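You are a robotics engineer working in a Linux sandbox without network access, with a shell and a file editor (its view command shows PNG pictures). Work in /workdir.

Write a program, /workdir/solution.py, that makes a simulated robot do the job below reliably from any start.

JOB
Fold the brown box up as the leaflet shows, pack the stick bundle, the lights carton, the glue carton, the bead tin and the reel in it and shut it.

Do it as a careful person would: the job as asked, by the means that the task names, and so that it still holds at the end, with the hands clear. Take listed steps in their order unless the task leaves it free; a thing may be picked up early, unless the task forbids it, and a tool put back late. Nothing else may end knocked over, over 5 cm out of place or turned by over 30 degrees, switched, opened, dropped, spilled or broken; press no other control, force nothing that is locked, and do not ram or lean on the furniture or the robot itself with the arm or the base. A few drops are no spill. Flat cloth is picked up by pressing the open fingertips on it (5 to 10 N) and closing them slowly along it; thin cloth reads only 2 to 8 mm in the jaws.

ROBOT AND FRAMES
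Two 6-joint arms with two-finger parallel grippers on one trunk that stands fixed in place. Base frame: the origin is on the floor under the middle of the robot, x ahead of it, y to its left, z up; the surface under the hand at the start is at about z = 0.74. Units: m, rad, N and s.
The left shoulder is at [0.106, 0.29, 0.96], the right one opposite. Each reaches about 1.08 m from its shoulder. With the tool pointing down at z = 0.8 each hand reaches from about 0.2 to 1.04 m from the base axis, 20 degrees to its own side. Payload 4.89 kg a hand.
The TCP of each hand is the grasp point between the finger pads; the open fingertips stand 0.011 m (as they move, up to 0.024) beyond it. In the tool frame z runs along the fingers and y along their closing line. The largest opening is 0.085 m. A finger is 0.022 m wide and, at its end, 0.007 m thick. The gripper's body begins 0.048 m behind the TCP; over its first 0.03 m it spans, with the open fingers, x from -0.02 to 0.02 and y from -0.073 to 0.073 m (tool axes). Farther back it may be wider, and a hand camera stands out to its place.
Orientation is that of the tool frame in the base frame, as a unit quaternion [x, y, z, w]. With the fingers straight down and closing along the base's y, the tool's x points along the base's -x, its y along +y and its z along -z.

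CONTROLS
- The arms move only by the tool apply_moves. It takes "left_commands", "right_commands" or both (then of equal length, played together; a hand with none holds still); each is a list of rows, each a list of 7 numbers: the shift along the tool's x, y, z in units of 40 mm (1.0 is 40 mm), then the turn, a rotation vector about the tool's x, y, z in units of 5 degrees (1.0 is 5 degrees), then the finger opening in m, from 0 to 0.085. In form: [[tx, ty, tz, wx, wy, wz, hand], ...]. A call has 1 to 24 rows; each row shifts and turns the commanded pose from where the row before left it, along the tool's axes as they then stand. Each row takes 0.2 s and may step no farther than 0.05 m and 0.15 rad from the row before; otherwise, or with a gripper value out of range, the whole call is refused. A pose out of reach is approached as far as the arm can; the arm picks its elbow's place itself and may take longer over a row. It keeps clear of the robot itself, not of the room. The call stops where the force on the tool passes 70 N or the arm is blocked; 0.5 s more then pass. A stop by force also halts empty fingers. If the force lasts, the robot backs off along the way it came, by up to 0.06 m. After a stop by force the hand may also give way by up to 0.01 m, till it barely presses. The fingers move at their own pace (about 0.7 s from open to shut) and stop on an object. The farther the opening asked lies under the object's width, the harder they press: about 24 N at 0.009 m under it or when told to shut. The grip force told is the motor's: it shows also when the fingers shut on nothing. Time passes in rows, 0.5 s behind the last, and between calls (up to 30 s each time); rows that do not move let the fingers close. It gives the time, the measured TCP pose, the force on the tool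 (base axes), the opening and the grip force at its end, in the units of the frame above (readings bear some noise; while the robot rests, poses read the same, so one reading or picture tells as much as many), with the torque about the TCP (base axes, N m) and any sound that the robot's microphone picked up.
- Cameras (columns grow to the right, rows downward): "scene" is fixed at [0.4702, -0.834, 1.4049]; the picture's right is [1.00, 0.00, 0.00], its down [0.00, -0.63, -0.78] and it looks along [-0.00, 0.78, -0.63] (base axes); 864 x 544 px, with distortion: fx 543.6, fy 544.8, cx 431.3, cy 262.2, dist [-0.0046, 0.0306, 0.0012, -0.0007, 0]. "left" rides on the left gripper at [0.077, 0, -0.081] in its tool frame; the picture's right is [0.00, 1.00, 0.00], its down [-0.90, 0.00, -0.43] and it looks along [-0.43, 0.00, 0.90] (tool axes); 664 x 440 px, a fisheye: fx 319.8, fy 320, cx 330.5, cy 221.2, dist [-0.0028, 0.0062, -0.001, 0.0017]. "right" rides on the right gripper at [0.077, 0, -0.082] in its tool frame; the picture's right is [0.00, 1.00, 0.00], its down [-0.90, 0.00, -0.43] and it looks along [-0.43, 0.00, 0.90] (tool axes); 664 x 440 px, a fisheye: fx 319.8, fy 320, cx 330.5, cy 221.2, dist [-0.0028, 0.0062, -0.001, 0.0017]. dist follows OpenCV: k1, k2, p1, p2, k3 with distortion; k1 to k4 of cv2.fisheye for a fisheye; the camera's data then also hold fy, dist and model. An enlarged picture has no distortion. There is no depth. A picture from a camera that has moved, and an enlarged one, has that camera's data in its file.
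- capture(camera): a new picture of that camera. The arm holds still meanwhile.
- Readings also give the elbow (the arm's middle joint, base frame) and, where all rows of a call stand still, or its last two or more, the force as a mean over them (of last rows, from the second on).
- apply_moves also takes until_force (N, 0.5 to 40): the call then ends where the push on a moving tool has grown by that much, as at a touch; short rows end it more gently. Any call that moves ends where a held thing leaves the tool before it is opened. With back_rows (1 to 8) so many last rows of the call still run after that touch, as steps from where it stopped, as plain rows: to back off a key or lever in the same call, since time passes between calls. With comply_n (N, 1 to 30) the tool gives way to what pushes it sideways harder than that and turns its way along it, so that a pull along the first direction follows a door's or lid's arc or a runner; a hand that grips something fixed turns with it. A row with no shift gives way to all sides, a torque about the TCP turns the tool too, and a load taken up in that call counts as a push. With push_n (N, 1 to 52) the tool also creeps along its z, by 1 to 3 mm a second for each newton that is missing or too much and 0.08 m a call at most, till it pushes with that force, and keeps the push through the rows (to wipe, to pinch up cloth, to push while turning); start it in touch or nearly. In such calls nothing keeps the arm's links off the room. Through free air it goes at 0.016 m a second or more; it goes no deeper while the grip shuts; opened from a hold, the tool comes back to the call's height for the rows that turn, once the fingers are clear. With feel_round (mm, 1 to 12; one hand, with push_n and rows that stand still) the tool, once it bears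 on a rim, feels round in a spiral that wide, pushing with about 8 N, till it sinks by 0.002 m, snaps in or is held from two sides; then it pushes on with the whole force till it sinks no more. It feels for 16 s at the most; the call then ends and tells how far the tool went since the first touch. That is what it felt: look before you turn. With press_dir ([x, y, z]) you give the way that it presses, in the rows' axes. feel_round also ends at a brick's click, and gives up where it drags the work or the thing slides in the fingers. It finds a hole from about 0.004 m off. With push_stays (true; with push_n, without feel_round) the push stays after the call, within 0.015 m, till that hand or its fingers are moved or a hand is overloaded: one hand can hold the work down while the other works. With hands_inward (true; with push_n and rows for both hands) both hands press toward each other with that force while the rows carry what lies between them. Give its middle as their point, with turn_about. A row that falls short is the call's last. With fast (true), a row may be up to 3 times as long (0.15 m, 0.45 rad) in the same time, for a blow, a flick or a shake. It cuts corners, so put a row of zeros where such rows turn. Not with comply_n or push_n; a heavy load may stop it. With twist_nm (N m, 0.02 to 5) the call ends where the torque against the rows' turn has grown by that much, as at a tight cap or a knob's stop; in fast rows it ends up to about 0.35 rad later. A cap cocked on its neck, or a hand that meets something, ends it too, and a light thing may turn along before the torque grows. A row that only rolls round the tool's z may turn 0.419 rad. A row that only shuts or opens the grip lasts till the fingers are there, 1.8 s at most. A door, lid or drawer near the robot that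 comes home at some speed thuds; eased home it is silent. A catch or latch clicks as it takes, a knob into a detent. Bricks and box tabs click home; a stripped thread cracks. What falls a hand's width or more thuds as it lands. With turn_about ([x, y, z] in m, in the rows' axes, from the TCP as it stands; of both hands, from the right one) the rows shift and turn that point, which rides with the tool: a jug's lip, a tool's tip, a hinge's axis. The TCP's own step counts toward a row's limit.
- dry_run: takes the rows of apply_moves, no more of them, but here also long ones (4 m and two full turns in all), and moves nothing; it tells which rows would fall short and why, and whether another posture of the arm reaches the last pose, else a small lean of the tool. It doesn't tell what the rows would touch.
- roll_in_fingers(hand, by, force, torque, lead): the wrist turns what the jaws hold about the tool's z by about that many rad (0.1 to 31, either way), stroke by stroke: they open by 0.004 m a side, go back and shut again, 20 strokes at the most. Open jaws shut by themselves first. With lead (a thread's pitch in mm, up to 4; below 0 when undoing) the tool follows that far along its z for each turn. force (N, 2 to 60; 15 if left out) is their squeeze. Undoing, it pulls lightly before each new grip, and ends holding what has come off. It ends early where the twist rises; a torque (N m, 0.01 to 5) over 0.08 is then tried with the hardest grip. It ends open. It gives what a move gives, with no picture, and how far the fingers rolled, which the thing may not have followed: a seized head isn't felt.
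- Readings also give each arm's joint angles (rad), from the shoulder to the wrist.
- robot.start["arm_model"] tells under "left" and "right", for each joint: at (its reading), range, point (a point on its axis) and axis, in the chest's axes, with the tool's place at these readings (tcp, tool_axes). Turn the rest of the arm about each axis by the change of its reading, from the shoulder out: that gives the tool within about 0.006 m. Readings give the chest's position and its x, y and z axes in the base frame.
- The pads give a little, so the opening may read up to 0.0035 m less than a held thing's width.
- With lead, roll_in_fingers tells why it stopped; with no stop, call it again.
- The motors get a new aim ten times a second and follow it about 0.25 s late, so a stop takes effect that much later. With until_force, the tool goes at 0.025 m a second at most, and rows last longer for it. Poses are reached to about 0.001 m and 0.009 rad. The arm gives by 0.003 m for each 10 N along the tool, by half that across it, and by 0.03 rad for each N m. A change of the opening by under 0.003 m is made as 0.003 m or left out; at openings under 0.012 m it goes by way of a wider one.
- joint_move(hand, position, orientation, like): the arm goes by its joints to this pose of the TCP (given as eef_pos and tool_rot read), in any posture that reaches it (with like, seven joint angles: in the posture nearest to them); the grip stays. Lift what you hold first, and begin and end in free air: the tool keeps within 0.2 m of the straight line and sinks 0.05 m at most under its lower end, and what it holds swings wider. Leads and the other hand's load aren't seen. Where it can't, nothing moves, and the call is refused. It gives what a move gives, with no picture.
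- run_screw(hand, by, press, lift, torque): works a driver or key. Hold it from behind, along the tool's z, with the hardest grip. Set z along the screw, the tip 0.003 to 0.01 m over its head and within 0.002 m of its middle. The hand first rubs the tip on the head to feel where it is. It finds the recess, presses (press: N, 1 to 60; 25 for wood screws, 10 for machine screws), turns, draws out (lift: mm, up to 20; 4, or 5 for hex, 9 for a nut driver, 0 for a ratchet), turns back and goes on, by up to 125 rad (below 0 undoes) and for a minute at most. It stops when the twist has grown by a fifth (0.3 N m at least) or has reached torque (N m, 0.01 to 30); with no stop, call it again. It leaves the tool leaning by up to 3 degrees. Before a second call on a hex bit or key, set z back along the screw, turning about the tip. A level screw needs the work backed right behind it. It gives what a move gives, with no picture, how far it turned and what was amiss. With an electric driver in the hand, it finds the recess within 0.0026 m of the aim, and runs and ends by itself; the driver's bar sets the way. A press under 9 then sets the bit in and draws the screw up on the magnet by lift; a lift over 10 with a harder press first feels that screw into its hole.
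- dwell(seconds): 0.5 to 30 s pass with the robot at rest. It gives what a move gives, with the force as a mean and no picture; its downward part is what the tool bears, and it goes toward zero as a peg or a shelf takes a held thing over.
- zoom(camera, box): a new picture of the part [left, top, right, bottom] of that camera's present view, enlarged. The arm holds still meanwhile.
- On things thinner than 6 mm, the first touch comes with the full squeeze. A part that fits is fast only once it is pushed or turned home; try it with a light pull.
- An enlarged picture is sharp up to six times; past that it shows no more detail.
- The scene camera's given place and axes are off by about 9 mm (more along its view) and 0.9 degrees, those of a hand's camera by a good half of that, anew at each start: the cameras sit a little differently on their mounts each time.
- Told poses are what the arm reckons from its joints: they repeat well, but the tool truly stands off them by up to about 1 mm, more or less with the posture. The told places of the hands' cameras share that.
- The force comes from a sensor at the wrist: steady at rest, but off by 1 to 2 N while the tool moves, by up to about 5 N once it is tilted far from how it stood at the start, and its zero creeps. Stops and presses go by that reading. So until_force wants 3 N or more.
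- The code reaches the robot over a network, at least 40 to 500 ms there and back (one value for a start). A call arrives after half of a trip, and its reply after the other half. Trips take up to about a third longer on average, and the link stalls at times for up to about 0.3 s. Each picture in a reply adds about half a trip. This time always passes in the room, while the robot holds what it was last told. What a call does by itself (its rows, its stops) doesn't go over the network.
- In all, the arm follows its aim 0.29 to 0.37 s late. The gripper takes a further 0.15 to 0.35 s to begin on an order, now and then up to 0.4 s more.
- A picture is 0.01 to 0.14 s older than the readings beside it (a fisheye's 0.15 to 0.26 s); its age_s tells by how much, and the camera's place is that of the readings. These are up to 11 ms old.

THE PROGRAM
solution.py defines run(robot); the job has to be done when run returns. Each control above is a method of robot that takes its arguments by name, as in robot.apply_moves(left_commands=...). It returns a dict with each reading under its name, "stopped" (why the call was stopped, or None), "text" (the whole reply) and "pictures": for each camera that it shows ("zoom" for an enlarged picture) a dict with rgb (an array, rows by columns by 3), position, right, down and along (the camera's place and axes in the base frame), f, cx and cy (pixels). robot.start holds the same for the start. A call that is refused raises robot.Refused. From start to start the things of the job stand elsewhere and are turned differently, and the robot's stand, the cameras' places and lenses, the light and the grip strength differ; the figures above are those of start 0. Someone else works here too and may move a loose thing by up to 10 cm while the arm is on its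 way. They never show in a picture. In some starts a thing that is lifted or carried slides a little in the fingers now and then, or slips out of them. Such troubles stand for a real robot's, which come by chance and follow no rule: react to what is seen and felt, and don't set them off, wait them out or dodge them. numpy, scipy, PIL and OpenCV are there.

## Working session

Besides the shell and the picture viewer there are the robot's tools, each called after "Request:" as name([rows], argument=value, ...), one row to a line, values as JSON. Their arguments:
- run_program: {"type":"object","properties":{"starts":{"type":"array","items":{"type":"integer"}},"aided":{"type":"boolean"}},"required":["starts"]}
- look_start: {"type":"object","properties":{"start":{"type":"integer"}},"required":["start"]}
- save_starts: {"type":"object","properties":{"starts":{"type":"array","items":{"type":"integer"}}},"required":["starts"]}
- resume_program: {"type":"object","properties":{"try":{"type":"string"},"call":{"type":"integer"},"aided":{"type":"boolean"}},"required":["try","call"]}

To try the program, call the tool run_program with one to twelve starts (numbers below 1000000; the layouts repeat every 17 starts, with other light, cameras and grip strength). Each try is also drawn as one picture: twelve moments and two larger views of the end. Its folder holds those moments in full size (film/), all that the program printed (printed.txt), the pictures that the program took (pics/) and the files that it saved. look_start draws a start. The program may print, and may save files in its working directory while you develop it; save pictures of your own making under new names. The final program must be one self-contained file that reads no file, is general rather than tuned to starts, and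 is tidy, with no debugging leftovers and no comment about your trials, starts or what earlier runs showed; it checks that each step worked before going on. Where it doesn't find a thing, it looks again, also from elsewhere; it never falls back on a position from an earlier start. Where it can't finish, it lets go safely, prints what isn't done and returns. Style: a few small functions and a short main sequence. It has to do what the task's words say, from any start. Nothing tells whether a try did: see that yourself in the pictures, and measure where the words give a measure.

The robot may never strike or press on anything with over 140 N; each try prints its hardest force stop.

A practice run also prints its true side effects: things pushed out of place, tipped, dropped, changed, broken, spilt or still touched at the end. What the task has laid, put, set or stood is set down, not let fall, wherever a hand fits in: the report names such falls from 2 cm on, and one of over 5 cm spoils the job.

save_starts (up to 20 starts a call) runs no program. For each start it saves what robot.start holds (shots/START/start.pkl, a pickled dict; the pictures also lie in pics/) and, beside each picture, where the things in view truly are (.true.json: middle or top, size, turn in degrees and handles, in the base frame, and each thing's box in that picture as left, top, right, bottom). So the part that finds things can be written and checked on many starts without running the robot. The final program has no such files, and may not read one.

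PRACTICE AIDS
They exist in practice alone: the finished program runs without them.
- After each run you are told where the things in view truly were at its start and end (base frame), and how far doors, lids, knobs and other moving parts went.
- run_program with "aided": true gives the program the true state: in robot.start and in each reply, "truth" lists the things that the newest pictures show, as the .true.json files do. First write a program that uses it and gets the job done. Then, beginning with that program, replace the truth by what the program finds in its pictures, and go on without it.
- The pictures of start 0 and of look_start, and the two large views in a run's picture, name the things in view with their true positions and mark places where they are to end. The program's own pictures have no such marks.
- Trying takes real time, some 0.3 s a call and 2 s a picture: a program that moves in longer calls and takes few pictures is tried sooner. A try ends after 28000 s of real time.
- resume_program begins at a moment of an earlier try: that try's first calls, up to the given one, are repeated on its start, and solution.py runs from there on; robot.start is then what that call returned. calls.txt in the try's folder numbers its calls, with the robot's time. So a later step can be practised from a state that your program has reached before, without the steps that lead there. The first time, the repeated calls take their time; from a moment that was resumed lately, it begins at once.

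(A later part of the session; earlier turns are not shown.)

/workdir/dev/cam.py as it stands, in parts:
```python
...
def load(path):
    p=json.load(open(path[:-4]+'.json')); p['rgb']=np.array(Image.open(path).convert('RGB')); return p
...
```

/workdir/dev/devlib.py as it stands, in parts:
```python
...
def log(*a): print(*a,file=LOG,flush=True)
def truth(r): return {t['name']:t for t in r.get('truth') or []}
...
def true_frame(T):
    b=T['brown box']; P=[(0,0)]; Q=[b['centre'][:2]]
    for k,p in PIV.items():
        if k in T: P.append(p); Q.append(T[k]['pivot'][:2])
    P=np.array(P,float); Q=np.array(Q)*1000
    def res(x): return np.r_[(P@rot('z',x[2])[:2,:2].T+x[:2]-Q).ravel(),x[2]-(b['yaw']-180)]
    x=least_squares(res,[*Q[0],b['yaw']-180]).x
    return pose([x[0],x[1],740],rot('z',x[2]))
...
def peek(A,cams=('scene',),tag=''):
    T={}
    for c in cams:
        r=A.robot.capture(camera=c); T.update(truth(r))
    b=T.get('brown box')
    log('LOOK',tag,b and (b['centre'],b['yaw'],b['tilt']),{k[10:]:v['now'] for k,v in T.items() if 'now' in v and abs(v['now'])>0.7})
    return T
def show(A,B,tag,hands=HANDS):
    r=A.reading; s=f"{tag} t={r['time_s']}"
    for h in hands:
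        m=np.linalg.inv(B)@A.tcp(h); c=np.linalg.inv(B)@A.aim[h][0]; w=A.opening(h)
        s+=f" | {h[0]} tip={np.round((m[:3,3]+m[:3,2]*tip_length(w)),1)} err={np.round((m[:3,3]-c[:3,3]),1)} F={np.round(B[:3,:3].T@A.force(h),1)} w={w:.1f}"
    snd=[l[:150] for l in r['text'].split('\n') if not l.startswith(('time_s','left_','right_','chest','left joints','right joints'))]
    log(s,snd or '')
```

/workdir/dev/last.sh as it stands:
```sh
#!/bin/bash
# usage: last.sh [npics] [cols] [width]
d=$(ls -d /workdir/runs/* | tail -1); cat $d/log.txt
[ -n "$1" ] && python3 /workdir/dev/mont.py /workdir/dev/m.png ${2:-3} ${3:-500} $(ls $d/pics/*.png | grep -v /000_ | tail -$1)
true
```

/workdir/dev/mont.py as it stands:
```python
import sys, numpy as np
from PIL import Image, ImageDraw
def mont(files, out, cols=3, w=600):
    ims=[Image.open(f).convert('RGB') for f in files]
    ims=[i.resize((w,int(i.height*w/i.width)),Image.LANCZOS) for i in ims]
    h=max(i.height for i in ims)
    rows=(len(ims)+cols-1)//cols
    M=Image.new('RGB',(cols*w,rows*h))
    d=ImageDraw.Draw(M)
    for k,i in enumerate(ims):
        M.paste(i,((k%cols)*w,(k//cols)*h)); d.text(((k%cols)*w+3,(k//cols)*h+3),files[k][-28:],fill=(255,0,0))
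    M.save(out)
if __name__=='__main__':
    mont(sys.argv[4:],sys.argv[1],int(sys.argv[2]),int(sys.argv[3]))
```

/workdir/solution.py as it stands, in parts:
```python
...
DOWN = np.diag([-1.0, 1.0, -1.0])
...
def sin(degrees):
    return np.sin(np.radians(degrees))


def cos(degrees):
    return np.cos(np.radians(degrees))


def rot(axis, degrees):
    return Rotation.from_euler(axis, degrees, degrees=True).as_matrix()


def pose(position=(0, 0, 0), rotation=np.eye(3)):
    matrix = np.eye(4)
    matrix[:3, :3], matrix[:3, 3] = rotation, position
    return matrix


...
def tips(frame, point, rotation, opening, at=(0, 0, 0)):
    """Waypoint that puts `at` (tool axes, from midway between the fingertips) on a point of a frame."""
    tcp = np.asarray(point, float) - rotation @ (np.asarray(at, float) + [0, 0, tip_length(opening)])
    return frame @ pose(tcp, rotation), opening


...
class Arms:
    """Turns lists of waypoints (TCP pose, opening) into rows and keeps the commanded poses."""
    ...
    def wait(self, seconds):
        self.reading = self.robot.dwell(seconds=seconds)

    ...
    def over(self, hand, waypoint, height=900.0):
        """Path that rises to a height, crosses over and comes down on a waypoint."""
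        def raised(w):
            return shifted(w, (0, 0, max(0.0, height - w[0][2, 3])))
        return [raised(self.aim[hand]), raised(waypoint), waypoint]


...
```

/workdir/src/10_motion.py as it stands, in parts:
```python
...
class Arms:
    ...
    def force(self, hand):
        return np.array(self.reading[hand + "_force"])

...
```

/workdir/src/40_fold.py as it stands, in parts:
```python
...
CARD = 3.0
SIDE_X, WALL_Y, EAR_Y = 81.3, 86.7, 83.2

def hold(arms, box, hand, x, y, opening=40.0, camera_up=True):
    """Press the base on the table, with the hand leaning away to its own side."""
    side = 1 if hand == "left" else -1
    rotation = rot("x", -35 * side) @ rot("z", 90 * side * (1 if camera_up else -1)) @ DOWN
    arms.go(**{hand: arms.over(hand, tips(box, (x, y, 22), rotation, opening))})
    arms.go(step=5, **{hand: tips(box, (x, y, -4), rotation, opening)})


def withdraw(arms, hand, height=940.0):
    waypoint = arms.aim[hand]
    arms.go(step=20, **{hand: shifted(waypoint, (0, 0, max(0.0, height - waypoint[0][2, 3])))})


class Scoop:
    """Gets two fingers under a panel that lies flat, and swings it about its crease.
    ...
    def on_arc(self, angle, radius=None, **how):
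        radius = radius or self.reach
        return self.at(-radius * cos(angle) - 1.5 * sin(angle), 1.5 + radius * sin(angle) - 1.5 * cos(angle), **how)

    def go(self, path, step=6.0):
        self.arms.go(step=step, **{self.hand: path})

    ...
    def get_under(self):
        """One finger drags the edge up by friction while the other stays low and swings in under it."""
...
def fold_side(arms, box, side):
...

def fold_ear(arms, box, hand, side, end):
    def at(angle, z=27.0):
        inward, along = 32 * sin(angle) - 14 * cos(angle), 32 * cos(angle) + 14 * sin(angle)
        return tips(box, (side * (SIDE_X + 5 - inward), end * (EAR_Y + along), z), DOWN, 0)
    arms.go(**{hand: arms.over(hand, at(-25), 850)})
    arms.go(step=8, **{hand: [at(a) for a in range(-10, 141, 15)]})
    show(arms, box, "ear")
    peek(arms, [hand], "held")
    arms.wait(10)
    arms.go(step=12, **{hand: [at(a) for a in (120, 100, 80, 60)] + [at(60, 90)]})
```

View /workdir/dev/m.png

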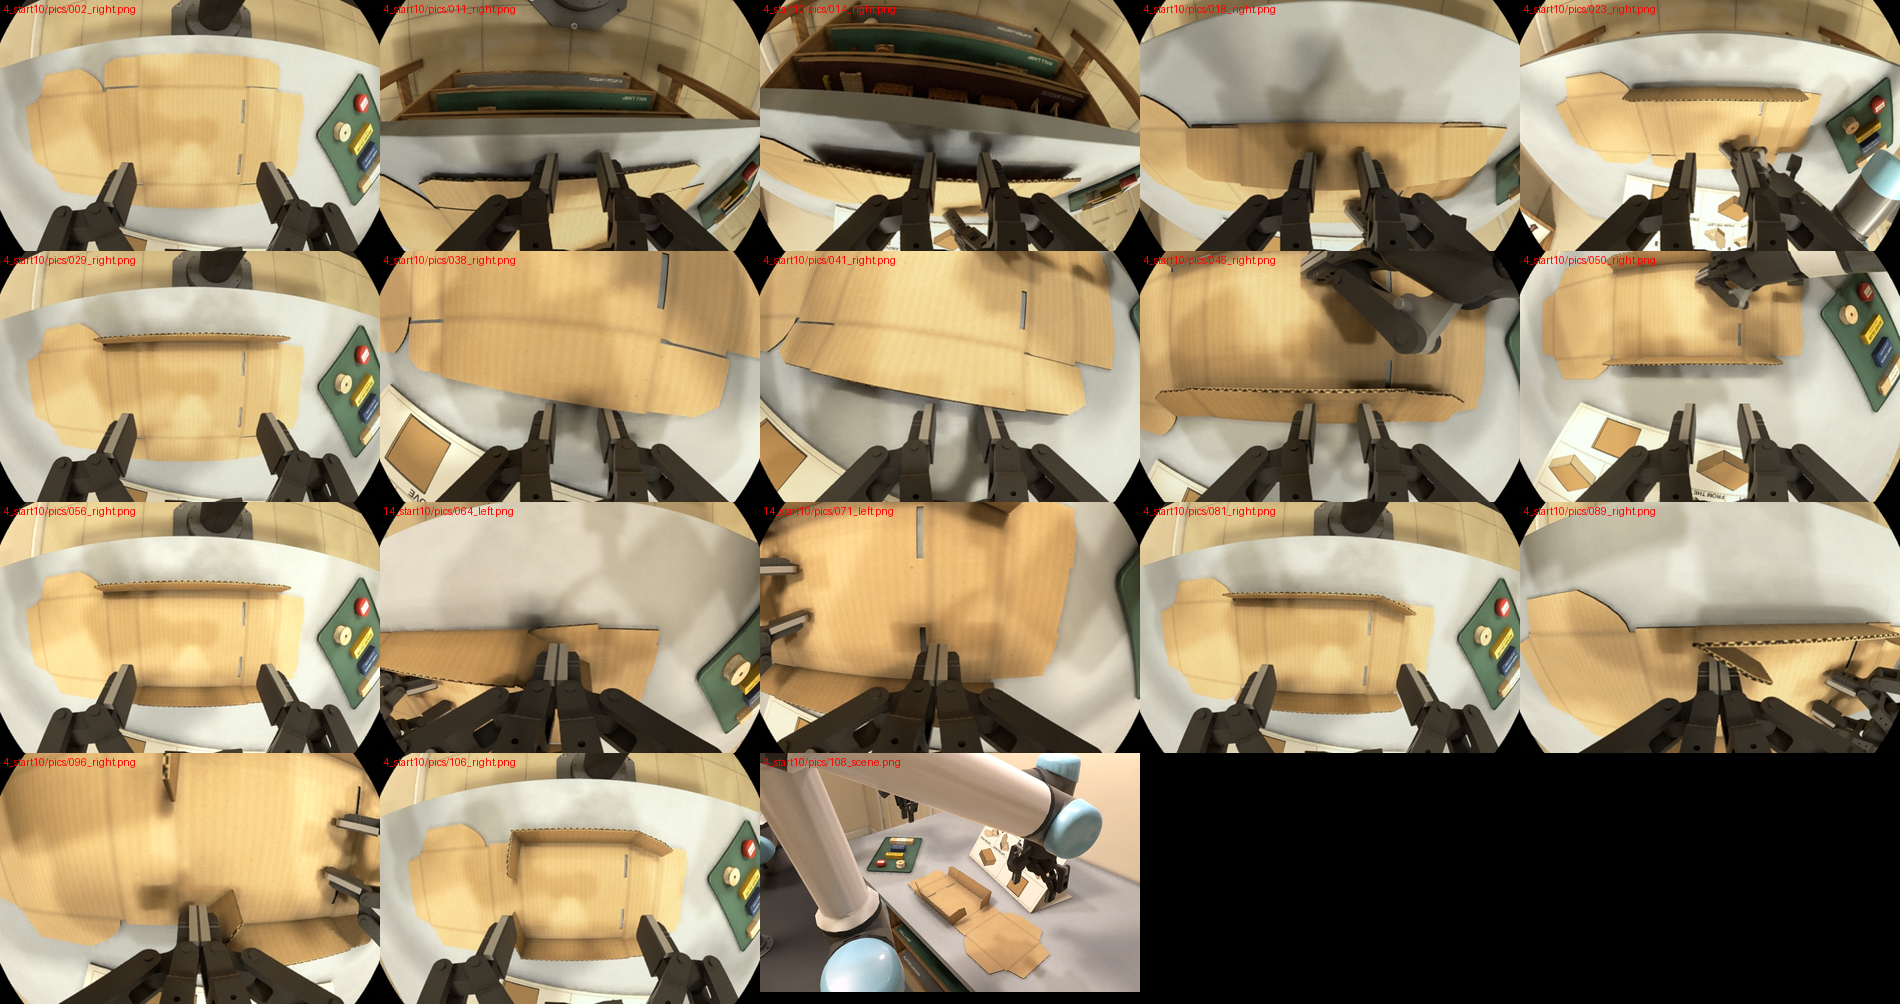

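```bash
cd /workdir && tail -12 runs/012_start10/log.txt | cut -c1-200
python3 - <<'EOF'
import json
t=json.load(open('/workdir/shots/10/pics/000_scene.true.json'))
t=t if isinstance(t,list) else t.get('things',t)
for x in t:
    if 'wall' in x['name'] or 'lid' in x['name'] or 'ear' in x['name']: print(x)
EOF
```

```text
LOOK held ([0.467, -0.131, 0.741], -180.0, 0) {'right side': 125.1}
dwell t=48.2 | r tip=[-65.1 -10.   34.3] err=[ 0.2 -0.   2.5] F=[-1.3  1.5  2.7] w=30.2 
LOOK released ([0.467, -0.131, 0.741], -180.0, 0) {'right side': 74.0}
arc130 t=54.4 | r tip=[-65.1  -9.8  34.4] err=[0.2 0.2 2.6] F=[-2.5  1.   1.3] w=30.2 
LOOK held ([0.467, -0.131, 0.741], -180.0, 0) {'right side': 124.8}
dwell t=85.1 | r tip=[-65.1  -9.9  34.4] err=[0.2 0.1 2.6] F=[-2.   0.4  1.3] w=30.2 
back115 t=86.2 | r tip=[-74.6 -10.1  39.2] err=[ 0.1 -0.1  1.8] F=[-0.9  0.2  0. ] w=29.9 
back100 t=87.3 | r tip=[-84.9 -10.2  42.4] err=[ 0.4 -0.2  2.1] F=[-0.1  0.2 -0.3] w=29.9 
back90 t=88.2 | r tip=[-92.  -10.1  42.6] err=[ 0.6 -0.   1.9] F=[ 0.1 -0.1 -0.3] w=29.9 
back80 t=89.2 | r tip=[-98.9  -9.8  41.9] err=[1.  0.2 2.1] F=[0.6 0.  0.2] w=29.9 
LOOK released ([0.467, -0.131, 0.741], -180.0, 0) {'right side': 74.0}
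LOOK  ([0.467, -0.131, 0.741], -180.0, 0) {'right side': 74.0}
{'name': 'brown box left back ear', 'centre': [0.57, -0.243, 0.741], 'handles': [[0.559, -0.265, 0.741]], 'moves': 'turns', 'axis': [-1.0, 0.01, 0.0], 'pivot': [0.571, -0.214, 0.741], 'now': 0.0, 'shut_open': [90.0, 0.0], 'box': [502, 328, 546, 362]}
{'name': 'brown box left front ear', 'centre': [0.572, -0.019, 0.741], 'handles': [[0.562, 0.004, 0.741]], 'moves': 'turns', 'axis': [1.0, -0.01, 0.0], 'pivot': [0.572, -0.048, 0.741], 'now': -0.0, 'shut_open': [90.0, 0.0], 'box': [412, 269, 453, 291]}
{'name': 'brown box back wall', 'centre': [0.463, -0.242, 0.741], 'moves': 'turns', 'axis': [-1.0, 0.01, 0.0], 'pivot': [0.463, -0.217, 0.741], 'now': -0.0, 'shut_open': [90.0, 0.0], 'box': [420, 342, 527, 414]}
{'name': 'brown box front wall', 'centre': [0.465, -0.018, 0.741], 'moves': 'turns', 'axis': [1.0, -0.01, 0.0], 'pivot': [0.464, -0.043, 0.741], 'now': -0.0, 'shut_open': [90.0, 0.0], 'box': [334, 277, 431, 331]}
{'name': 'brown box wall top', 'centre': [0.465, 0.011, 0.741], 'moves': 'turns', 'axis': [1.0, -0.01, 0.0], 'pivot': [0.465, 0.008, 0.741], 'now': -0.0, 'shut_open': [90.0, 0.0], 'box': [334, 276, 411, 314]}
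{'name': 'brown box inner wall', 'centre': [0.465, 0.04, 0.741], 'handles': [[0.465, 0.057, 0.741]], 'moves': 'turns', 'axis': [1.0, -0.01, 0.0], 'pivot': [0.465, 0.014, 0.741], 'now': -0.0, 'shut_open': [90.0, 0.0], 'box': [320, 266, 409, 312]}
```

```bash
cd /workdir && python3 - <<'EOF'
s=open('src/40_fold.py').read()
a=s.index('def fold_ear')
s=s[:a]+'''def fold_ear(arms, box, hand, side, end):
    """Push an ear round with a fingertip, low down so that its side wall is not pushed over."""
    def at(angle, lift=0.0):
        along = np.array([-side * sin(angle), end * cos(angle), 0])
        normal = np.array([side * cos(angle), end * sin(angle), 0])
        lean = np.interp(angle, [20, 75, 110, 150], [12, 24, 24, 18])
        half = 11 * abs(normal[0]) + 9 * abs(normal[1])
        rotation = Rotation.from_rotvec(np.cross([0, 0, 1], normal) * lean, degrees=True).as_matrix() @ DOWN
        point = np.array([side * (SIDE_X + 1), end * EAR_Y, 5 + half * sin(lean) + lift])
        return tips(box, point + 44 * along + (CARD / 2 + half * cos(lean)) * normal, rotation, 0)
    arms.go(**{hand: arms.over(hand, at(-22, 12), 850)})
    arms.go(step=8, **{hand: [at(a) for a in range(-18, 31, 12)]})
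    show(arms, box, "ear30", [hand]); peek(arms, [hand], "30")
    arms.go(step=8, **{hand: [at(a) for a in range(42, 151, 12)]})
    show(arms, box, "ear")
    peek(arms, [hand], "held")
    arms.wait(12)
    arms.go(step=12, **{hand: [at(a) for a in (135, 120, 105, 90, 75, 60)] + [at(60, 80)]})
'''
s=s.replace('opening=40.0, camera_up','opening=70.0, camera_up')
open('src/40_fold.py','w').write(s)
EOF
cat > dev/main.py <<'EOF'
def view(A,B,hand='right',x=-20,y=0,z=170,tag='view'):
    A.go(**{hand:A.over(hand,tips(B,(x,y,z),DOWN@rot('y',15),85))})
    T=peek(A,[hand],tag); return true_frame(T)
def park(A,B,hand):
    s=1 if hand=='left' else -1
    A.go(**{hand:A.over(hand,tips(B,(0,s*280,220),DOWN,A.aim[hand][1]))})
def relook(A,B):
    park(A,B,'left'); B=view(A,B); park(A,B,'right'); return B
def st_sides(A,B):
    for side in (-1,1):
        fold_side(A,B,side); B=relook(A,B)
    return B
def st_ears(A,B):
    for hand,other,end in (('left','right',1),('right','left',-1)):
        hold(A,B,other,0,-end*25)
        for side in (-1,1): fold_ear(A,B,hand,side,end)
        withdraw(A,hand); withdraw(A,other); B=relook(A,B)
    return B
def run(robot):
    A=Arms(robot); T=truth(robot.start)
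    B=true_frame(T) if 'brown box' in T else pose((466,-131,740))
    B=relook(A,B)
    for st in STAGES.split():
        log('=====',st,'t',A.reading['time_s']); B=globals()['st_'+st](A,B)
    peek(A)
    A.wait(0.5)
EOF
cat > dev/build.sh <<'EOF'
#!/bin/bash
# usage: build.sh "stage stage" [main]
cd /workdir; (cat src/[0-8]*.py dev/devlib.py; echo "STAGES='$1'"; cat ${2:-dev/main.py}) > solution.py; python3 -m py_compile solution.py
EOF
dev/build.sh "ears"; sed -n 50,62p runs/014_start10/calls.txt; ls runs/014_start10/pics | tr '\n' ' '; grep -n capture runs/014_start10/calls.txt | tr '\n' ' '
```

```text
50 131.6 s apply_moves
51 133.9 s apply_moves
52 139.0 s apply_moves
53 139.1 s capture
54 149.7 s dwell
55 153.4 s apply_moves
56 155.1 s apply_moves
57 156.2 s apply_moves
58 158.6 s apply_moves
59 160.7 s apply_moves
60 164.2 s apply_moves
61 164.3 s capture
62 167.0 s apply_moves
000_left.json 000_left.png 000_right.json 000_right.png 000_scene.json 000_scene.png 002_right.json 002_right.png 011_right.json 011_right.png 014_right.json 014_right.png 018_right.json 018_right.png 023_right.json 023_right.png 029_right.json 029_right.png 038_right.json 038_right.png 041_right.json 041_right.png 045_right.json 045_right.png 050_right.json 050_right.png 056_right.json 056_right.png 064_left.json 064_left.png 071_left.json 071_left.png 081_right.json 081_right.png 089_right.json 089_right.png 096_right.json 096_right.png 106_right.json 106_right.png 108_scene.json 108_scene.png 2:2 2.0 s capture 9:9 18.4 s capture 11:11 20.2 s capture 14:14 25.6 s capture 18:18 42.9 s capture 22:22 51.2 s capture 29:29 67.0 s capture 31:31 68.8 s capture 34:34 74.2 s capture 38:38 91.5 s capture 42:42 99.8 s capture 48:48 117.5 s capture 53:53 139.1 s capture 61:61 164.3 s capture 67:67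 180.6 s capture 72:72 202.3 s capture 80:80 227.0 s capture 82:82 229.8 s capture 
```

Request:
resume_program(try="014_start10", call=41, aided=true)

```text
start 10: the program ran to its end; ended at 258 s after 52 calls; force stops 0; side effects: none; picture: runs/015_start10/film.png
truly, at the start (base frame, m): brown box middle [0.464, -0.13, 0.741], turned 179.0 degrees; stick bundle middle [0.568, 0.344, 0.754], turned -45.0 degrees; brown box inside top [0.464, -0.132, 0.743], turned 179.0 degrees; lights carton middle [0.517, 0.293, 0.754], turned -45.0 degrees; glue carton middle [0.471, 0.246, 0.753], turned -45.0 degrees; bead tin middle [0.394, 0.228, 0.753], turned -45.0 degrees; reel middle [0.454, 0.169, 0.754], turned -45.0 degrees; brown box left side middle [0.571, -0.131, 0.741], turned to -0.0 degrees (shut 90.0, open 0.0); brown box left back ear middle [0.57, -0.243, 0.741], turned to 0.0 degrees (shut 90.0, open 0.0); brown box left front ear middle [0.572, -0.019, 0.741], turned to -0.0 degrees (shut 90.0, open 0.0); brown box back wall middle [0.463, -0.242, 0.741], turned to -0.0 degrees (shut 90.0, open 0.0); brown box leaflet middle [0.779, -0.181, 0.873], turned -104.0 degrees; brown box front wall middle [0.465, -0.018, 0.741], turned to -0.0 degrees (shut 90.0, open 0.0); brown box wall top middle [0.465, 0.011, 0.741], turned to -0.0 degrees (shut 90.0, open 0.0); brown box right side middle [0.356, -0.129, 0.741], turned to -0.0 degrees (shut 90.0, open 0.0); brown box inner wall middle [0.465, 0.04, 0.741], turned to -0.0 degrees (shut 90.0, open 0.0)
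truly, at the end (base frame, m): brown box middle [0.467, -0.131, 0.741], turned -180.0 degrees; stick bundle middle [0.568, 0.344, 0.754], turned -45.0 degrees; brown box inside top [0.467, -0.133, 0.743], turned -180.0 degrees; lights carton middle [0.517, 0.293, 0.754], turned -45.0 degrees; glue carton middle [0.471, 0.246, 0.753], turned -45.0 degrees; bead tin middle [0.394, 0.228, 0.753], turned -45.0 degrees; reel middle [0.454, 0.169, 0.754], turned -45.0 degrees; brown box lid flap middle [0.469, -0.453, 0.741], turned to 0.0 degrees (shut 90.0, open 0.0); brown box lid middle [0.468, -0.351, 0.742], turned to -0.1 degrees (shut 90.0, open 0.0); brown box right lid wing middle [0.371, -0.355, 0.742], turned to 0.0 degrees (shut 90.0, open 0.0); brown box left lid wing middle [0.565, -0.353, 0.742], turned to 0.0 degrees (shut 90.0, open 0.0); brown box inner wall middle [0.465, 0.038, 0.742], turned to -0.0 degrees (shut 90.0, open 0.0); green picking tray middle [0.498, 0.273, 0.745], turned -45.0 degrees; brown box wall top middle [0.465, 0.01, 0.742], turned to -0.0 degrees (shut 90.0, open 0.0); brown box back wall middle [0.467, -0.244, 0.742], turned to 0.1 degrees (shut 90.0, open 0.0); brown box right back ear middle [0.409, -0.216, 0.772], turned to 87.3 degrees (shut 90.0, open 0.0)
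truly, parts that move: brown box left side turns from 90 (shut) to 0 (open) degrees: -0 at the start, -0 to 140.8 on the way, 79.7 at the end; brown box left back ear turns from 90 (shut) to 0 (open) degrees: 0 at the start, -12.8 to 146 on the way, 87 at the end; brown box left front ear turns from 90 (shut) to 0 (open) degrees: -0 at the start, -12.8 to 145.2 on the way, 86.3 at the end; brown box back wall turns from 90 (shut) to 0 (open) degrees: -0 at the start, -0 to 0.2 on the way, 0.1 at the end; brown box front wall turns from 90 (shut) to 0 (open) degrees: -0 at the start, -0 to -0 on the way, 0 at the end; brown box wall top turns from 90 (shut) to 0 (open) degrees: -0 at the start, -0 to -0 on the way, -0 at the end; brown box right side turns from 90 (shut) to 0 (open) degrees: -0 at the start, -0 to 138.5 on the way, 78.8 at the end; brown box inner wall turns from 90 (shut) to 0 (open) degrees: -0 at the start, -0 to -0 on the way, -0 at the end
```

```bash
cd /workdir && dev/last.sh 30 4 450 | cut -c1-330
```

```text
LOOK view ([0.466, -0.131, 0.741], -180.0, 0) {'right side': 80.8, 'left side': 83.7, 'right back ear': -0.8, 'left back ear': -0.8, 'left front ear': -0.8}
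===== ears t 105.2
ear30 t=118.2 | l tip=[-73.3 128.6   9. ] err=[ 0.  -0.4  0.6] F=[ 0.   1.  -1.2] w=0.0 
LOOK 30 ([0.466, -0.131, 0.741], -180.0, 0) {'right front ear': 28.6, 'left side': 83.7, 'right side': 81.9, 'left back ear': -0.8, 'right back ear': -0.8}
ear t=123.2 | l tip=[-47.8  51.9   9.8] err=[-0.3 -0.6  0.4] F=[-0.4  0.1 -0.1] w=0.0 | r tip=[  1.  -26.    8.5] err=[ 1.1 -0.3 11.3] F=[-1.8  5.8 35.8] w=74.5 
LOOK held ([0.466, -0.131, 0.741], -180.0, 0) {'right front ear': 146.4, 'right side': 79.4, 'left side': 83.7, 'left back ear': -0.8, 'right back ear': -0.8}
ear30 t=145.0 | l tip=[ 73.2 128.7   8. ] err=[-0.1 -0.2 -0.4] F=[ 1.4  0.4 -1.2] w=0.0 
LOOK 30 ([0.466, -0.131, 0.741], -180.0, 0) {'left front ear': 27.7, 'left side': 83.7, 'right side': 79.1, 'left back ear': -0.8}
ear t=149.9 | l tip=[47.5 52.7  9.6] err=[0.1 0.2 0.3] F=[ 0.6  0.4 -0.2] w=0.0 | r tip=[  1.1 -26.6   8.5] err=[ 1.1 -0.9 11.3] F=[-1.7  4.5 35.7] w=74.5 
LOOK held ([0.466, -0.131, 0.741], -180.0, 0) {'left front ear': 145.2, 'left side': 79.4, 'right side': 79.1, 'right front ear': 87.1, 'left back ear': -0.8}
STOP stopped in row 3 (right hand): the held thing left the tool; the commanded pose is now the measured one
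LOOK view ([0.466, -0.131, 0.741], -180.0, 0) {'right side': 79.1, 'right front ear': 87.1, 'left side': 79.3, 'left front ear': 86.4}
ear30 t=193.3 | r tip=[ -73.7 -128.8    8.1] err=[-0.3  0.  -0.3] F=[-0.7  0.7 -0.3] w=0.0 
LOOK 30 ([0.466, -0.131, 0.741], -180.0, 0) {'right back ear': 27.2, 'left front ear': 86.4, 'right front ear': 87.1, 'left side': 79.3, 'right side': 81.9}
ear t=198.1 | l tip=[ 0.7 26.1  8.7] err=[ 0.8  0.7 11.9] F=[-3.6 -0.1 26.9] w=72.7 | r tip=[-48.2 -52.6   9.5] err=[-0.7 -0.   0.2] F=[ 0.9 -0.3 -0.5] w=0.0 
LOOK held ([0.466, -0.131, 0.741], -180.0, 0) {'right back ear': 146.4, 'right side': 78.9, 'left front ear': 86.4, 'right front ear': 87.0, 'left side': 79.3}
ear30 t=220.8 | r tip=[  74.1 -129.7    7.6] err=[ 0.7 -0.7 -0.8] F=[ 1.1 -0.1 -0.8] w=0.0 
LOOK 30 ([0.466, -0.131, 0.741], -180.0, 0) {'left back ear': 27.0, 'left front ear': 86.3, 'right front ear': 87.0, 'left side': 82.1, 'right side': 78.8}
ear t=225.7 | l tip=[ 0.8 26.1  8.7] err=[ 0.9  0.7 11.9] F=[-3.5 -0.1 27.4] w=72.7 | r tip=[ 48.1 -52.8   8.8] err=[ 0.6 -0.2 -0.5] F=[-0.3 -0.5  0.1] w=0.0 
LOOK held ([0.466, -0.131, 0.741], -180.0, 0) {'left back ear': 146.0, 'left side': 79.7, 'left front ear': 86.3, 'right front ear': 87.0, 'right side': 78.8, 'right back ear': 87.4}
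STOP stopped in row 4 (left hand): the held thing left the tool; the commanded pose is now the measured one
LOOK view ([0.467, -0.131, 0.741], -180.0, 0) {'right side': 78.8, 'right front ear': 87.0, 'right back ear': 87.3, 'left side': 79.7, 'left front ear': 86.3, 'left back ear': 87.0}
LOOK  ([0.467, -0.131, 0.741], -180.0, 0) {'right back ear': 87.3}
```

```bash
cd /workdir
python3 - <<'EOF'
s=open('src/40_fold.py').read()
s=s.replace('''def hold(arms, box, hand, x, y, opening=70.0, camera_up=True):''','''def hold(arms, box, hand, x, y, opening=70.0, camera_up=True, lean=35):''')
s=s.replace('rot("x", -35 * side)','rot("x", -lean * side)')
s+='''

def raise_front(arms, box):
    scoop = Scoop(arms, "left", box @ pose((0, WALL_Y, 0), rot("z", -90)), 106.3, 30)
    scoop.get_under()
    scoop.go([scoop.on_arc(a, r, lean=lean, depth=depth) for a, r, lean, depth in
              ((22, 103, 27, 7), (35, 104, 25, 8), (50, 105, 22, 10), (70, 106, 18, 12))], 8)
    show(arms, box, "70"); peek(arms, ["left"], "70")
    scoop.go([scoop.on_arc(a, 92, lean=15) for a in (85, 95, 102)], 8)
    show(arms, box, "top"); peek(arms, ["left", "scene"], "held")
    arms.wait(5)
    scoop.go([scoop.on_arc(a, 92, lean=15) for a in (85, 70, 55, 42)], 10)
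    peek(arms, ["left"], "released")


def roll_front(arms, box):
    """One finger leads the inner wall over the ears, the other backs the front wall; then they pinch."""
    def at(y, z, opening=44.0, lean=0.0):
        return tips(box, (0, y, z), rot("x", -lean) @ DOWN, opening, (0, -opening / 2, 0))

    def on_wall(angle):
        return at(WALL_Y + 90 * cos(angle) + 10, 1.5 + 90 * sin(angle) - 4, lean=10)
    arms.go(left=arms.over("left", on_wall(38), 880))
    arms.go(step=10, left=[on_wall(a) for a in (50, 65, 80, 90)])
    show(arms, box, "up"); peek(arms, ["left", "scene"], "up")
    for y, z in ((80, 92), (65, 86), (52, 74), (46, 58), (45, 42), (45, 32)):
        arms.go(step=6, left=at(y, z))
        show(arms, box, f"roll {y} {z}", ["left"]); peek(arms, ["left", "scene"], "roll")
    for opening, z in ((36, 28), (28, 24), (20, 20), (14, 18), (10, 18)):
        arms.go(step=3, left=at(88 - opening, z, opening))
        show(arms, box, f"close {opening}", ["left"]); peek(arms, ["left", "scene"], "close")
    arms.go(left=[(arms.aim["left"][0], 0.0)] * 3)
    show(arms, box, "pinch", ["left"]); peek(arms, ["left", "scene"], "pinch")
    arms.wait(8)
    arms.go(left=[(arms.aim["left"][0], 30.0)] * 3)
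    show(arms, box, "open", ["left"]); peek(arms, ["left", "scene"], "open")
'''
open('src/40_fold.py','w').write(s)
s=open('dev/main.py').read()
s=s.replace("def run(robot):",'''def st_front(A,B):
    hold(A,B,'right',0,-20,opening=40,camera_up=False,lean=30)
    raise_front(A,B); withdraw(A,'left',880); roll_front(A,B)
    withdraw(A,'left'); withdraw(A,'right'); return relook(A,B)
def run(robot):''')
open('dev/main.py','w').write(s)
EOF
dev/build.sh front; tail -8 runs/015_start10/calls.txt
```

```text
86 245.4 s apply_moves
87 248.4 s apply_moves
88 251.9 s apply_moves
89 253.8 s apply_moves
90 253.9 s capture
91 256.7 s apply_moves
92 256.7 s capture
93 257.9 s dwell
```

Request:
resume_program(try="015_start10", call=89, aided=true)

```text
start 10: the program ran to its end; ended at 354 s after 77 calls; force stops 0; side effects: none; picture: runs/016_start10/film.png
truly, at the start (base frame, m): brown box middle [0.464, -0.13, 0.741], turned 179.0 degrees; stick bundle middle [0.568, 0.344, 0.754], turned -45.0 degrees; brown box inside top [0.464, -0.132, 0.743], turned 179.0 degrees; lights carton middle [0.517, 0.293, 0.754], turned -45.0 degrees; glue carton middle [0.471, 0.246, 0.753], turned -45.0 degrees; bead tin middle [0.394, 0.228, 0.753], turned -45.0 degrees; reel middle [0.454, 0.169, 0.754], turned -45.0 degrees; brown box left side middle [0.571, -0.131, 0.741], turned to -0.0 degrees (shut 90.0, open 0.0); brown box left back ear middle [0.57, -0.243, 0.741], turned to 0.0 degrees (shut 90.0, open 0.0); brown box left front ear middle [0.572, -0.019, 0.741], turned to -0.0 degrees (shut 90.0, open 0.0); brown box back wall middle [0.463, -0.242, 0.741], turned to -0.0 degrees (shut 90.0, open 0.0); brown box leaflet middle [0.779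, -0.181, 0.873], turned -104.0 degrees; brown box front wall middle [0.465, -0.018, 0.741], turned to -0.0 degrees (shut 90.0, open 0.0); brown box wall top middle [0.465, 0.011, 0.741], turned to -0.0 degrees (shut 90.0, open 0.0); brown box right side middle [0.356, -0.129, 0.741], turned to -0.0 degrees (shut 90.0, open 0.0); brown box inner wall middle [0.465, 0.04, 0.741], turned to -0.0 degrees (shut 90.0, open 0.0)
truly, at the end (base frame, m): brown box middle [0.468, -0.133, 0.741], turned -179.0 degrees; stick bundle middle [0.568, 0.344, 0.754], turned -45.0 degrees; brown box inside top [0.468, -0.134, 0.743], turned -179.0 degrees; lights carton middle [0.517, 0.293, 0.754], turned -45.0 degrees; glue carton middle [0.471, 0.246, 0.753], turned -45.0 degrees; bead tin middle [0.394, 0.228, 0.753], turned -45.0 degrees; reel middle [0.454, 0.169, 0.754], turned -45.0 degrees; brown box lid flap middle [0.472, -0.454, 0.742], turned to 0.0 degrees (shut 90.0, open 0.0); brown box lid middle [0.471, -0.352, 0.742], turned to -0.2 degrees (shut 90.0, open 0.0); brown box right lid wing middle [0.374, -0.357, 0.742], turned to 0.0 degrees (shut 90.0, open 0.0); brown box left lid wing middle [0.567, -0.354, 0.742], turned to -0.0 degrees (shut 90.0, open 0.0); brown box wall top middle [0.466, -0.016, 0.786], turned to 34.1 degrees (shut 90.0, open 0.0); brown box inner wall middle [0.467, -0.039, 0.798], turned to 71.2 degrees (shut 90.0, open 0.0); green picking tray middle [0.498, 0.273, 0.745], turned -45.0 degrees; brown box back wall middle [0.469, -0.245, 0.742], turned to 0.2 degrees (shut 90.0, open 0.0); brown box front wall middle [0.467, -0.031, 0.762], turned to 53.4 degrees (shut 90.0, open 0.0)
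truly, parts that move: brown box left side turns from 90 (shut) to 0 (open) degrees: -0 at the start, -0 to 87 on the way, 84.2 at the end; brown box left back ear turns from 90 (shut) to 0 (open) degrees: 0 at the start, -0.8 to 146 on the way, 86.9 at the end; brown box left front ear turns from 90 (shut) to 0 (open) degrees: -0 at the start, -0.8 to 145.2 on the way, 86.4 at the end; brown box back wall turns from 90 (shut) to 0 (open) degrees: -0 at the start, -0 to 0.3 on the way, 0.2 at the end; brown box front wall turns from 90 (shut) to 0 (open) degrees: -0 at the start, -0 to 93.6 on the way, 53.4 at the end; brown box wall top turns from 90 (shut) to 0 (open) degrees: -0 at the start, -0 to 60 on the way, 34.1 at the end; brown box right side turns from 90 (shut) to 0 (open) degrees: -0 at the start, -0 to 87.9 on the way, 82.7 at the end; brown box inner wall turns from 90 (shut) to 0 (open) degrees: -0 at the start, -0 to 119.7 on the way, 71.2 at the end
```

```bash
cd /workdir && dev/last.sh | sed "s/, '\(left\|right\) back ear': [0-9.]*//g" | cut -c1-300; d=$(ls -d runs/* | tail -1); python3 dev/mont.py dev/m.png 5 380 $(ls $d/pics/*_left.png | grep -v /000_)
```

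```text
LOOK view ([0.467, -0.131, 0.741], -180.0, 0) {'right side': 78.8, 'right front ear': 87.0, 'left side': 79.7, 'left front ear': 86.3}
===== front t 259.3
edge t=271.4 | l tip=[-118.3  -20.1    0.2] err=[-5.6  0.5  1. ] F=[-19.7   0.4   4. ] w=30.2 
under t=273.0 | l tip=[-118.6  -21.9    4. ] err=[-6.6  0.2  1. ] F=[-22.3  -0.2   3.9] w=29.9 
LOOK under ([0.467, -0.134, 0.741], -179.0, 0) {'left back ear': 86.9, 'left side': 79.7, 'right side': 78.8, 'front wall': 1.3, 'right front ear': 87.0}
lifted t=274.8 | l tip=[-113.6  -23.7   13.6] err=[-2.7 -0.8  1. ] F=[-10.5  -2.2  -0.6] w=31.3 
LOOK lifted ([0.468, -0.135, 0.741], -179.0, 0) {'inner wall': 8.2, 'wall top': 8.6, 'left side': 79.7, 'right side': 78.8, 'front wall': 4.2, 'left front ear': 86.3}
70 t=278.7 | l tip=[-21.8 131.2  85.7] err=[-0.4  0.1 -0. ] F=[-0.1  0.8 -2.1] w=30.2 | r tip=[  1.7 -23.1   7.2] err=[ 1.8 -2.8 10.8] F=[-2.6 -6.  32.4] w=43.6 
LOOK 70 ([0.468, -0.135, 0.741], -179.0, 0) {'inner wall': 7.0, 'wall top': 7.9, 'left side': 79.7, 'right side': 78.8, 'front wall': 61.1, 'right front ear': 87.0}
top t=281.3 | l tip=[-21.   80.   89.2] err=[0.4 0.4 0.2] F=[1.4 2.3 1. ] w=30.2 | r tip=[  1.6 -22.9   7.2] err=[ 1.7 -2.7 10.8] F=[-2.4 -5.9 32.4] w=43.6 
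LOOK held ([0.468, -0.135, 0.741], -179.0, 0) {'inner wall': 8.1, 'wall top': 9.9, 'front wall': 92.0, 'right front ear': 98.9, 'left side': 79.6, 'right side': 78.7}
LOOK released ([0.468, -0.135, 0.741], -179.0, 0) {'inner wall': 1.4, 'wall top': 1.4, 'left side': 79.5, 'right side': 78.7, 'front wall': 51.1, 'right front ear': 87.1}
up t=298.1 | l tip=[ -0.1 118.   83.2] err=[-0.2 -0.4 -0.4] F=[-0.2  0.2 -0.4] w=43.9 | r tip=[  1.8 -22.6   7.4] err=[ 1.8 -2.4 11. ] F=[-1.9 -4.6 32.5] w=43.6 
LOOK up ([0.468, -0.134, 0.741], -179.0, 0) {'inner wall': 2.5, 'wall top': 3.1, 'front wall': 87.6, 'left side': 79.5, 'right side': 78.7, 'right front ear': 89.0}
roll 80 92 t=299.8 | l tip=[ -0.  102.1  91.4] err=[-0.2  0.1 -0.5] F=[-0.5  2.5 -0.9] w=43.6 
LOOK roll ([0.468, -0.134, 0.741], -179.0, 0) {'inner wall': 8.1, 'wall top': 9.5, 'front wall': 91.9, 'left side': 79.4, 'right side': 78.6, 'right front ear': 98.6}
roll 65 86 t=301.4 | l tip=[-0.1 86.8 86.4] err=[-0.2 -0.1  0.4] F=[1.7 3.2 1. ] w=44.3 
LOOK roll ([0.468, -0.134, 0.741], -179.0, 0) {'inner wall': 13.1, 'wall top': 18.2, 'front wall': 93.5, 'left side': 79.3, 'right side': 78.5, 'right front ear': 108.6}
roll 52 74 t=302.9 | l tip=[-0.  73.5 75.1] err=[-0.2 -0.4  1. ] F=[0.4 1.  2.6] w=44.6 
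LOOK roll ([0.468, -0.134, 0.741], -179.0, 0) {'inner wall': 13.4, 'wall top': 39.0, 'front wall': 93.5, 'right front ear': 108.3, 'left front ear': 109.3, 'left side': 79.3}
roll 46 58 t=304.5 | l tip=[ 0.3 66.1 61.7] err=[ 0.2 -1.6  3.4] F=[ 0.5 -1.1  7.3] w=46.1 
LOOK roll ([0.468, -0.134, 0.741], -179.0, 0) {'inner wall': 21.7, 'wall top': 53.5, 'front wall': 92.8, 'right front ear': 108.6, 'left front ear': 108.5, 'left side': 80.6}
roll 45 42 t=306.7 | l tip=[ 0.1 64.9 47.7] err=[-0.1 -1.8  5.1] F=[-2.2 -3.3 10.4] w=47.5 
LOOK roll ([0.468, -0.134, 0.741], -179.0, 0) {'inner wall': 60.8, 'wall top': 41.7, 'front wall': 88.7, 'right front ear': 101.6, 'left front ear': 101.3, 'right side': 84.0}
STOP stopped in row 2 (left hand): the held thing left the tool; the commanded pose is now the measured one
roll 45 32 t=310.3 | l tip=[-0.1 66.4 32.4] err=[-0.1 -0.4  0. ] F=[ 1.4 -1.1  3.3] w=46.4 
LOOK roll ([0.468, -0.134, 0.741], -179.0, 0) {'inner wall': 71.6, 'wall top': 58.0, 'front wall': 88.0, 'right front ear': 90.4, 'left front ear': 90.4, 'left side': 85.6}
STOP stopped in row 2 (left hand): the held thing left the tool; the commanded pose is now the measured one
close 36 t=313.5 | l tip=[ 0.3 69.9 27.9] err=[ 0.3 -0.  -0. ] F=[-0.3 -1.1  1.2] w=35.6 
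LOOK close ([0.468, -0.134, 0.741], -179.0, 0) {'wall top': 55.3, 'inner wall': 82.6, 'front wall': 87.6, 'right front ear': 89.3, 'left front ear': 89.3, 'right side': 85.8}
STOP stopped in row 2 (left hand): the held thing left the tool; the commanded pose is now the measured one
close 28 t=316.3 | l tip=[ 0.3 73.4 24.8] err=[ 0.4 -0.6  0.8] F=[ 1.3 -2.7  1.5] w=28.1 
LOOK close ([0.468, -0.134, 0.741], -179.0, 0) {'wall top': 53.8, 'inner wall': 95.1, 'front wall': 88.3, 'right front ear': 89.4, 'left front ear': 89.4, 'left side': 86.3}
close 20 t=318.3 | l tip=[ 0.3 77.4 20.9] err=[ 0.2 -0.6  0.9] F=[ 0.8 -4.7  1.5] w=20.9 
LOOK close ([0.468, -0.134, 0.741], -179.0, 0) {'wall top': 56.0, 'inner wall': 106.3, 'front wall': 89.1, 'right front ear': 89.5, 'left front ear': 89.5, 'left side': 87.0}
close 14 t=320.3 | l tip=[-0.1 80.6 18.7] err=[ 0.  -0.5  0.7] F=[ 1.  -3.7 -0.6] w=14.4 
LOOK close ([0.468, -0.133, 0.741], -179.0, 0) {'wall top': 58.6, 'inner wall': 115.2, 'front wall': 90.0, 'right front ear': 89.8, 'left front ear': 89.8, 'right side': 87.7}
close 10 t=322.1 | l tip=[-0.1 82.4 18. ] err=[-0.1 -0.6  0. ] F=[ 1.2 -4.7  0.3] w=11.2 
LOOK close ([0.468, -0.133, 0.741], -179.0, 0) {'wall top': 59.6, 'inner wall': 119.7, 'front wall': 90.5, 'right front ear': 90.0, 'left front ear': 90.0, 'right side': 87.8}
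pinch t=324.4 | l tip=[-0.  81.4 17.8] err=[ 0.  -1.5 -0.2] F=[ 1.  -8.2 -1. ] w=9.4 
LOOK pinch ([0.468, -0.133, 0.741], -179.0, 0) {'inner wall': 119.5, 'wall top': 59.9, 'front wall': 90.5, 'right front ear': 90.0, 'left front ear': 90.0, 'right side': 87.9}
open t=335.8 | l tip=[-0.8 81.7 19.2] err=[-0.8 -1.3  0.4] F=[-0.8 -1.7  0.5] w=30.2 
LOOK open ([0.468, -0.133, 0.741], -179.0, 0) {'wall top': 51.7, 'inner wall': 109.5, 'front wall': 89.0, 'right front ear': 89.5, 'left front ear': 89.5, 'right side': 87.8}
STOP stopped in row 4 (right hand): the held thing left the tool; the commanded pose is now the measured one
LOOK view ([0.468, -0.133, 0.741], -179.0, 0) {'inner wall': 71.2, 'right side': 82.7, 'right front ear': 87.1, 'wall top': 34.1, 'left side': 84.2, 'left front ear': 86.4, 'front wall': 53.4}
LOOK  ([0.468, -0.133, 0.741], -179.0, 0) {'wall top': 34.1, 'inner wall': 71.2, 'front wall': 53.4}
```

View /workdir/dev/m.png

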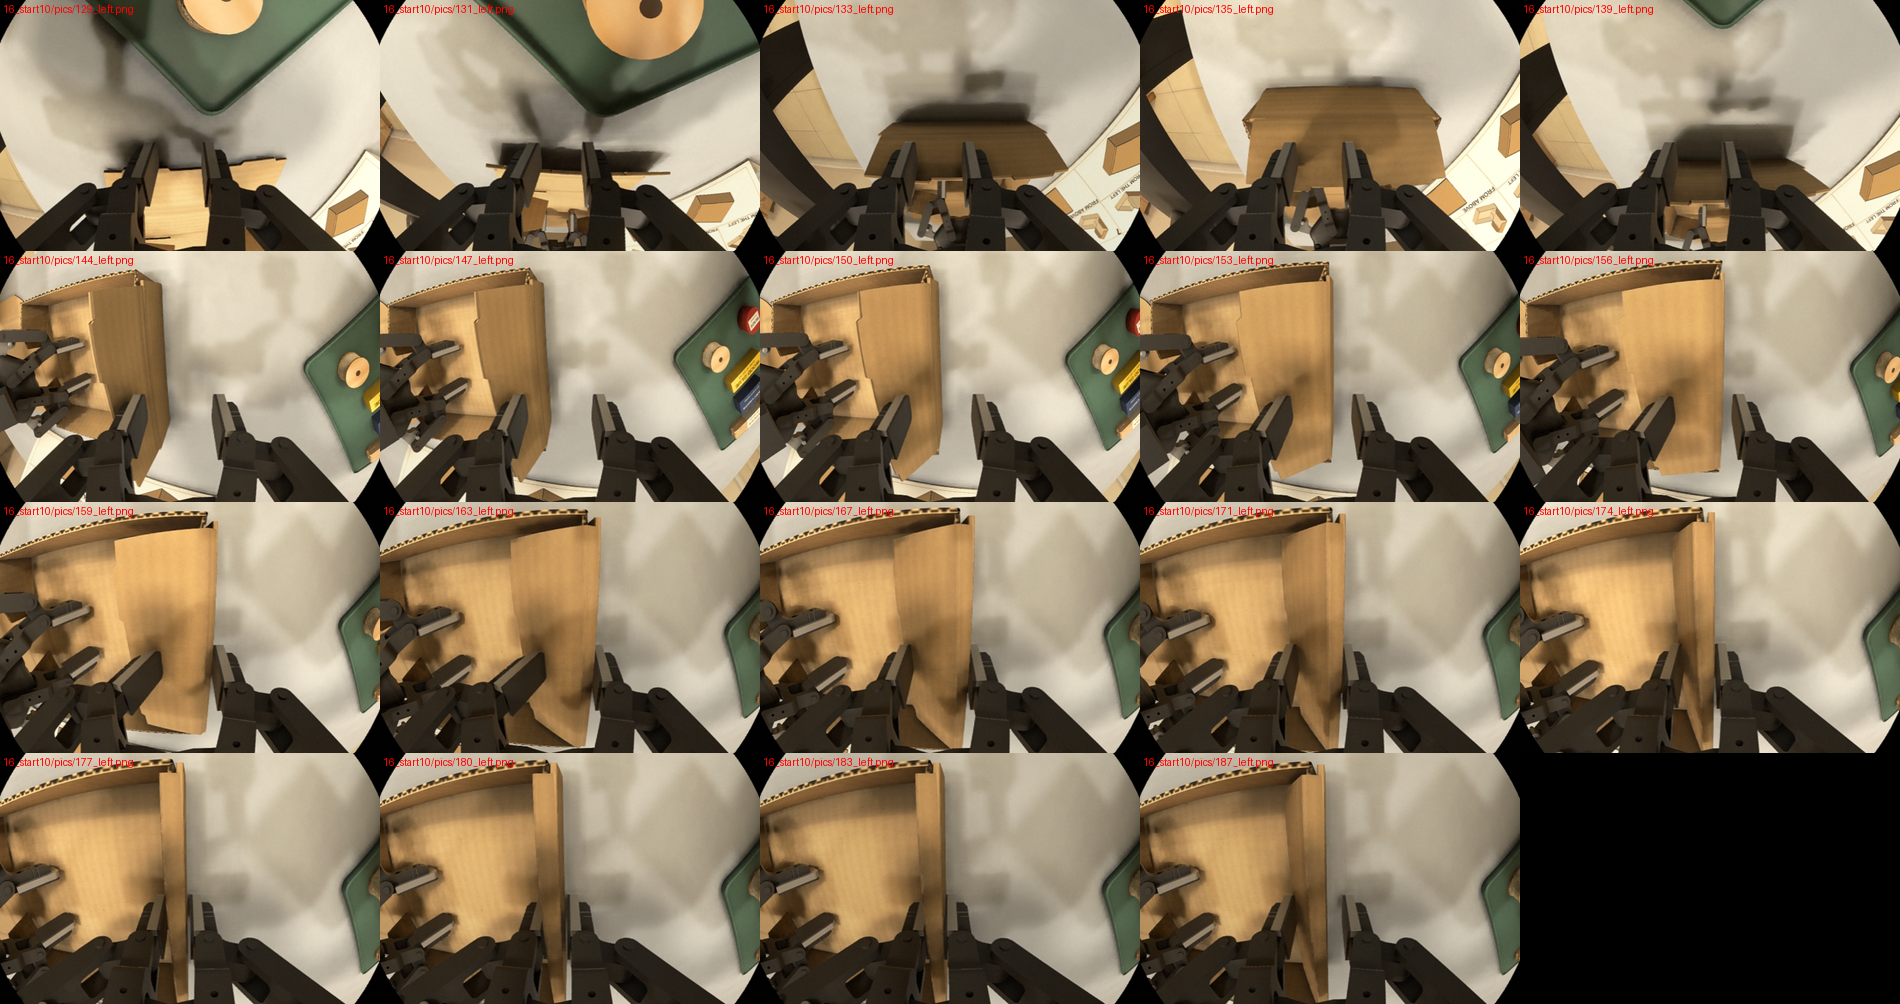

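```bash
cd /workdir && grep -n "32[0-5]\.[0-9] s" runs/016_start10/calls.txt; cat > dev/x1.py <<'EOF'
def run(robot):
    A=Arms(robot); B=pose((468,-133,740),rot('z',0.7))
    show(A,B,'start')
    def at(z,lean,x=-20,w=11.5): return tips(B,(x,83.2,z),rot('y',lean)@DOWN,w)
    A.go(step=4,left=[at(24,0,0),at(26,18,-10),at(28,36)])
    show(A,B,'leaned',['left']); peek(A,['left','scene'])
    for z in range(26,5,-2):
        A.go(step=4,left=at(z,36)); show(A,B,f'z{z}',['left']); T=peek(A,['left'])
        if A.force('left')[2]>42: break
    peek(A,['scene'])
    A.go(left=[(A.aim['left'][0],30.)]*3); withdraw(A,'left',900); peek(A,['left','scene'])
EOF
dev/build.sh "" dev/x1.py
```

```text
145:145 320.3 s apply_moves
146:146 320.4 s capture
147:147 320.5 s capture
148:148 322.1 s apply_moves
149:149 322.2 s capture
150:150 322.3 s capture
151:151 324.4 s apply_moves
152:152 324.5 s capture
153:153 324.6 s capture
```

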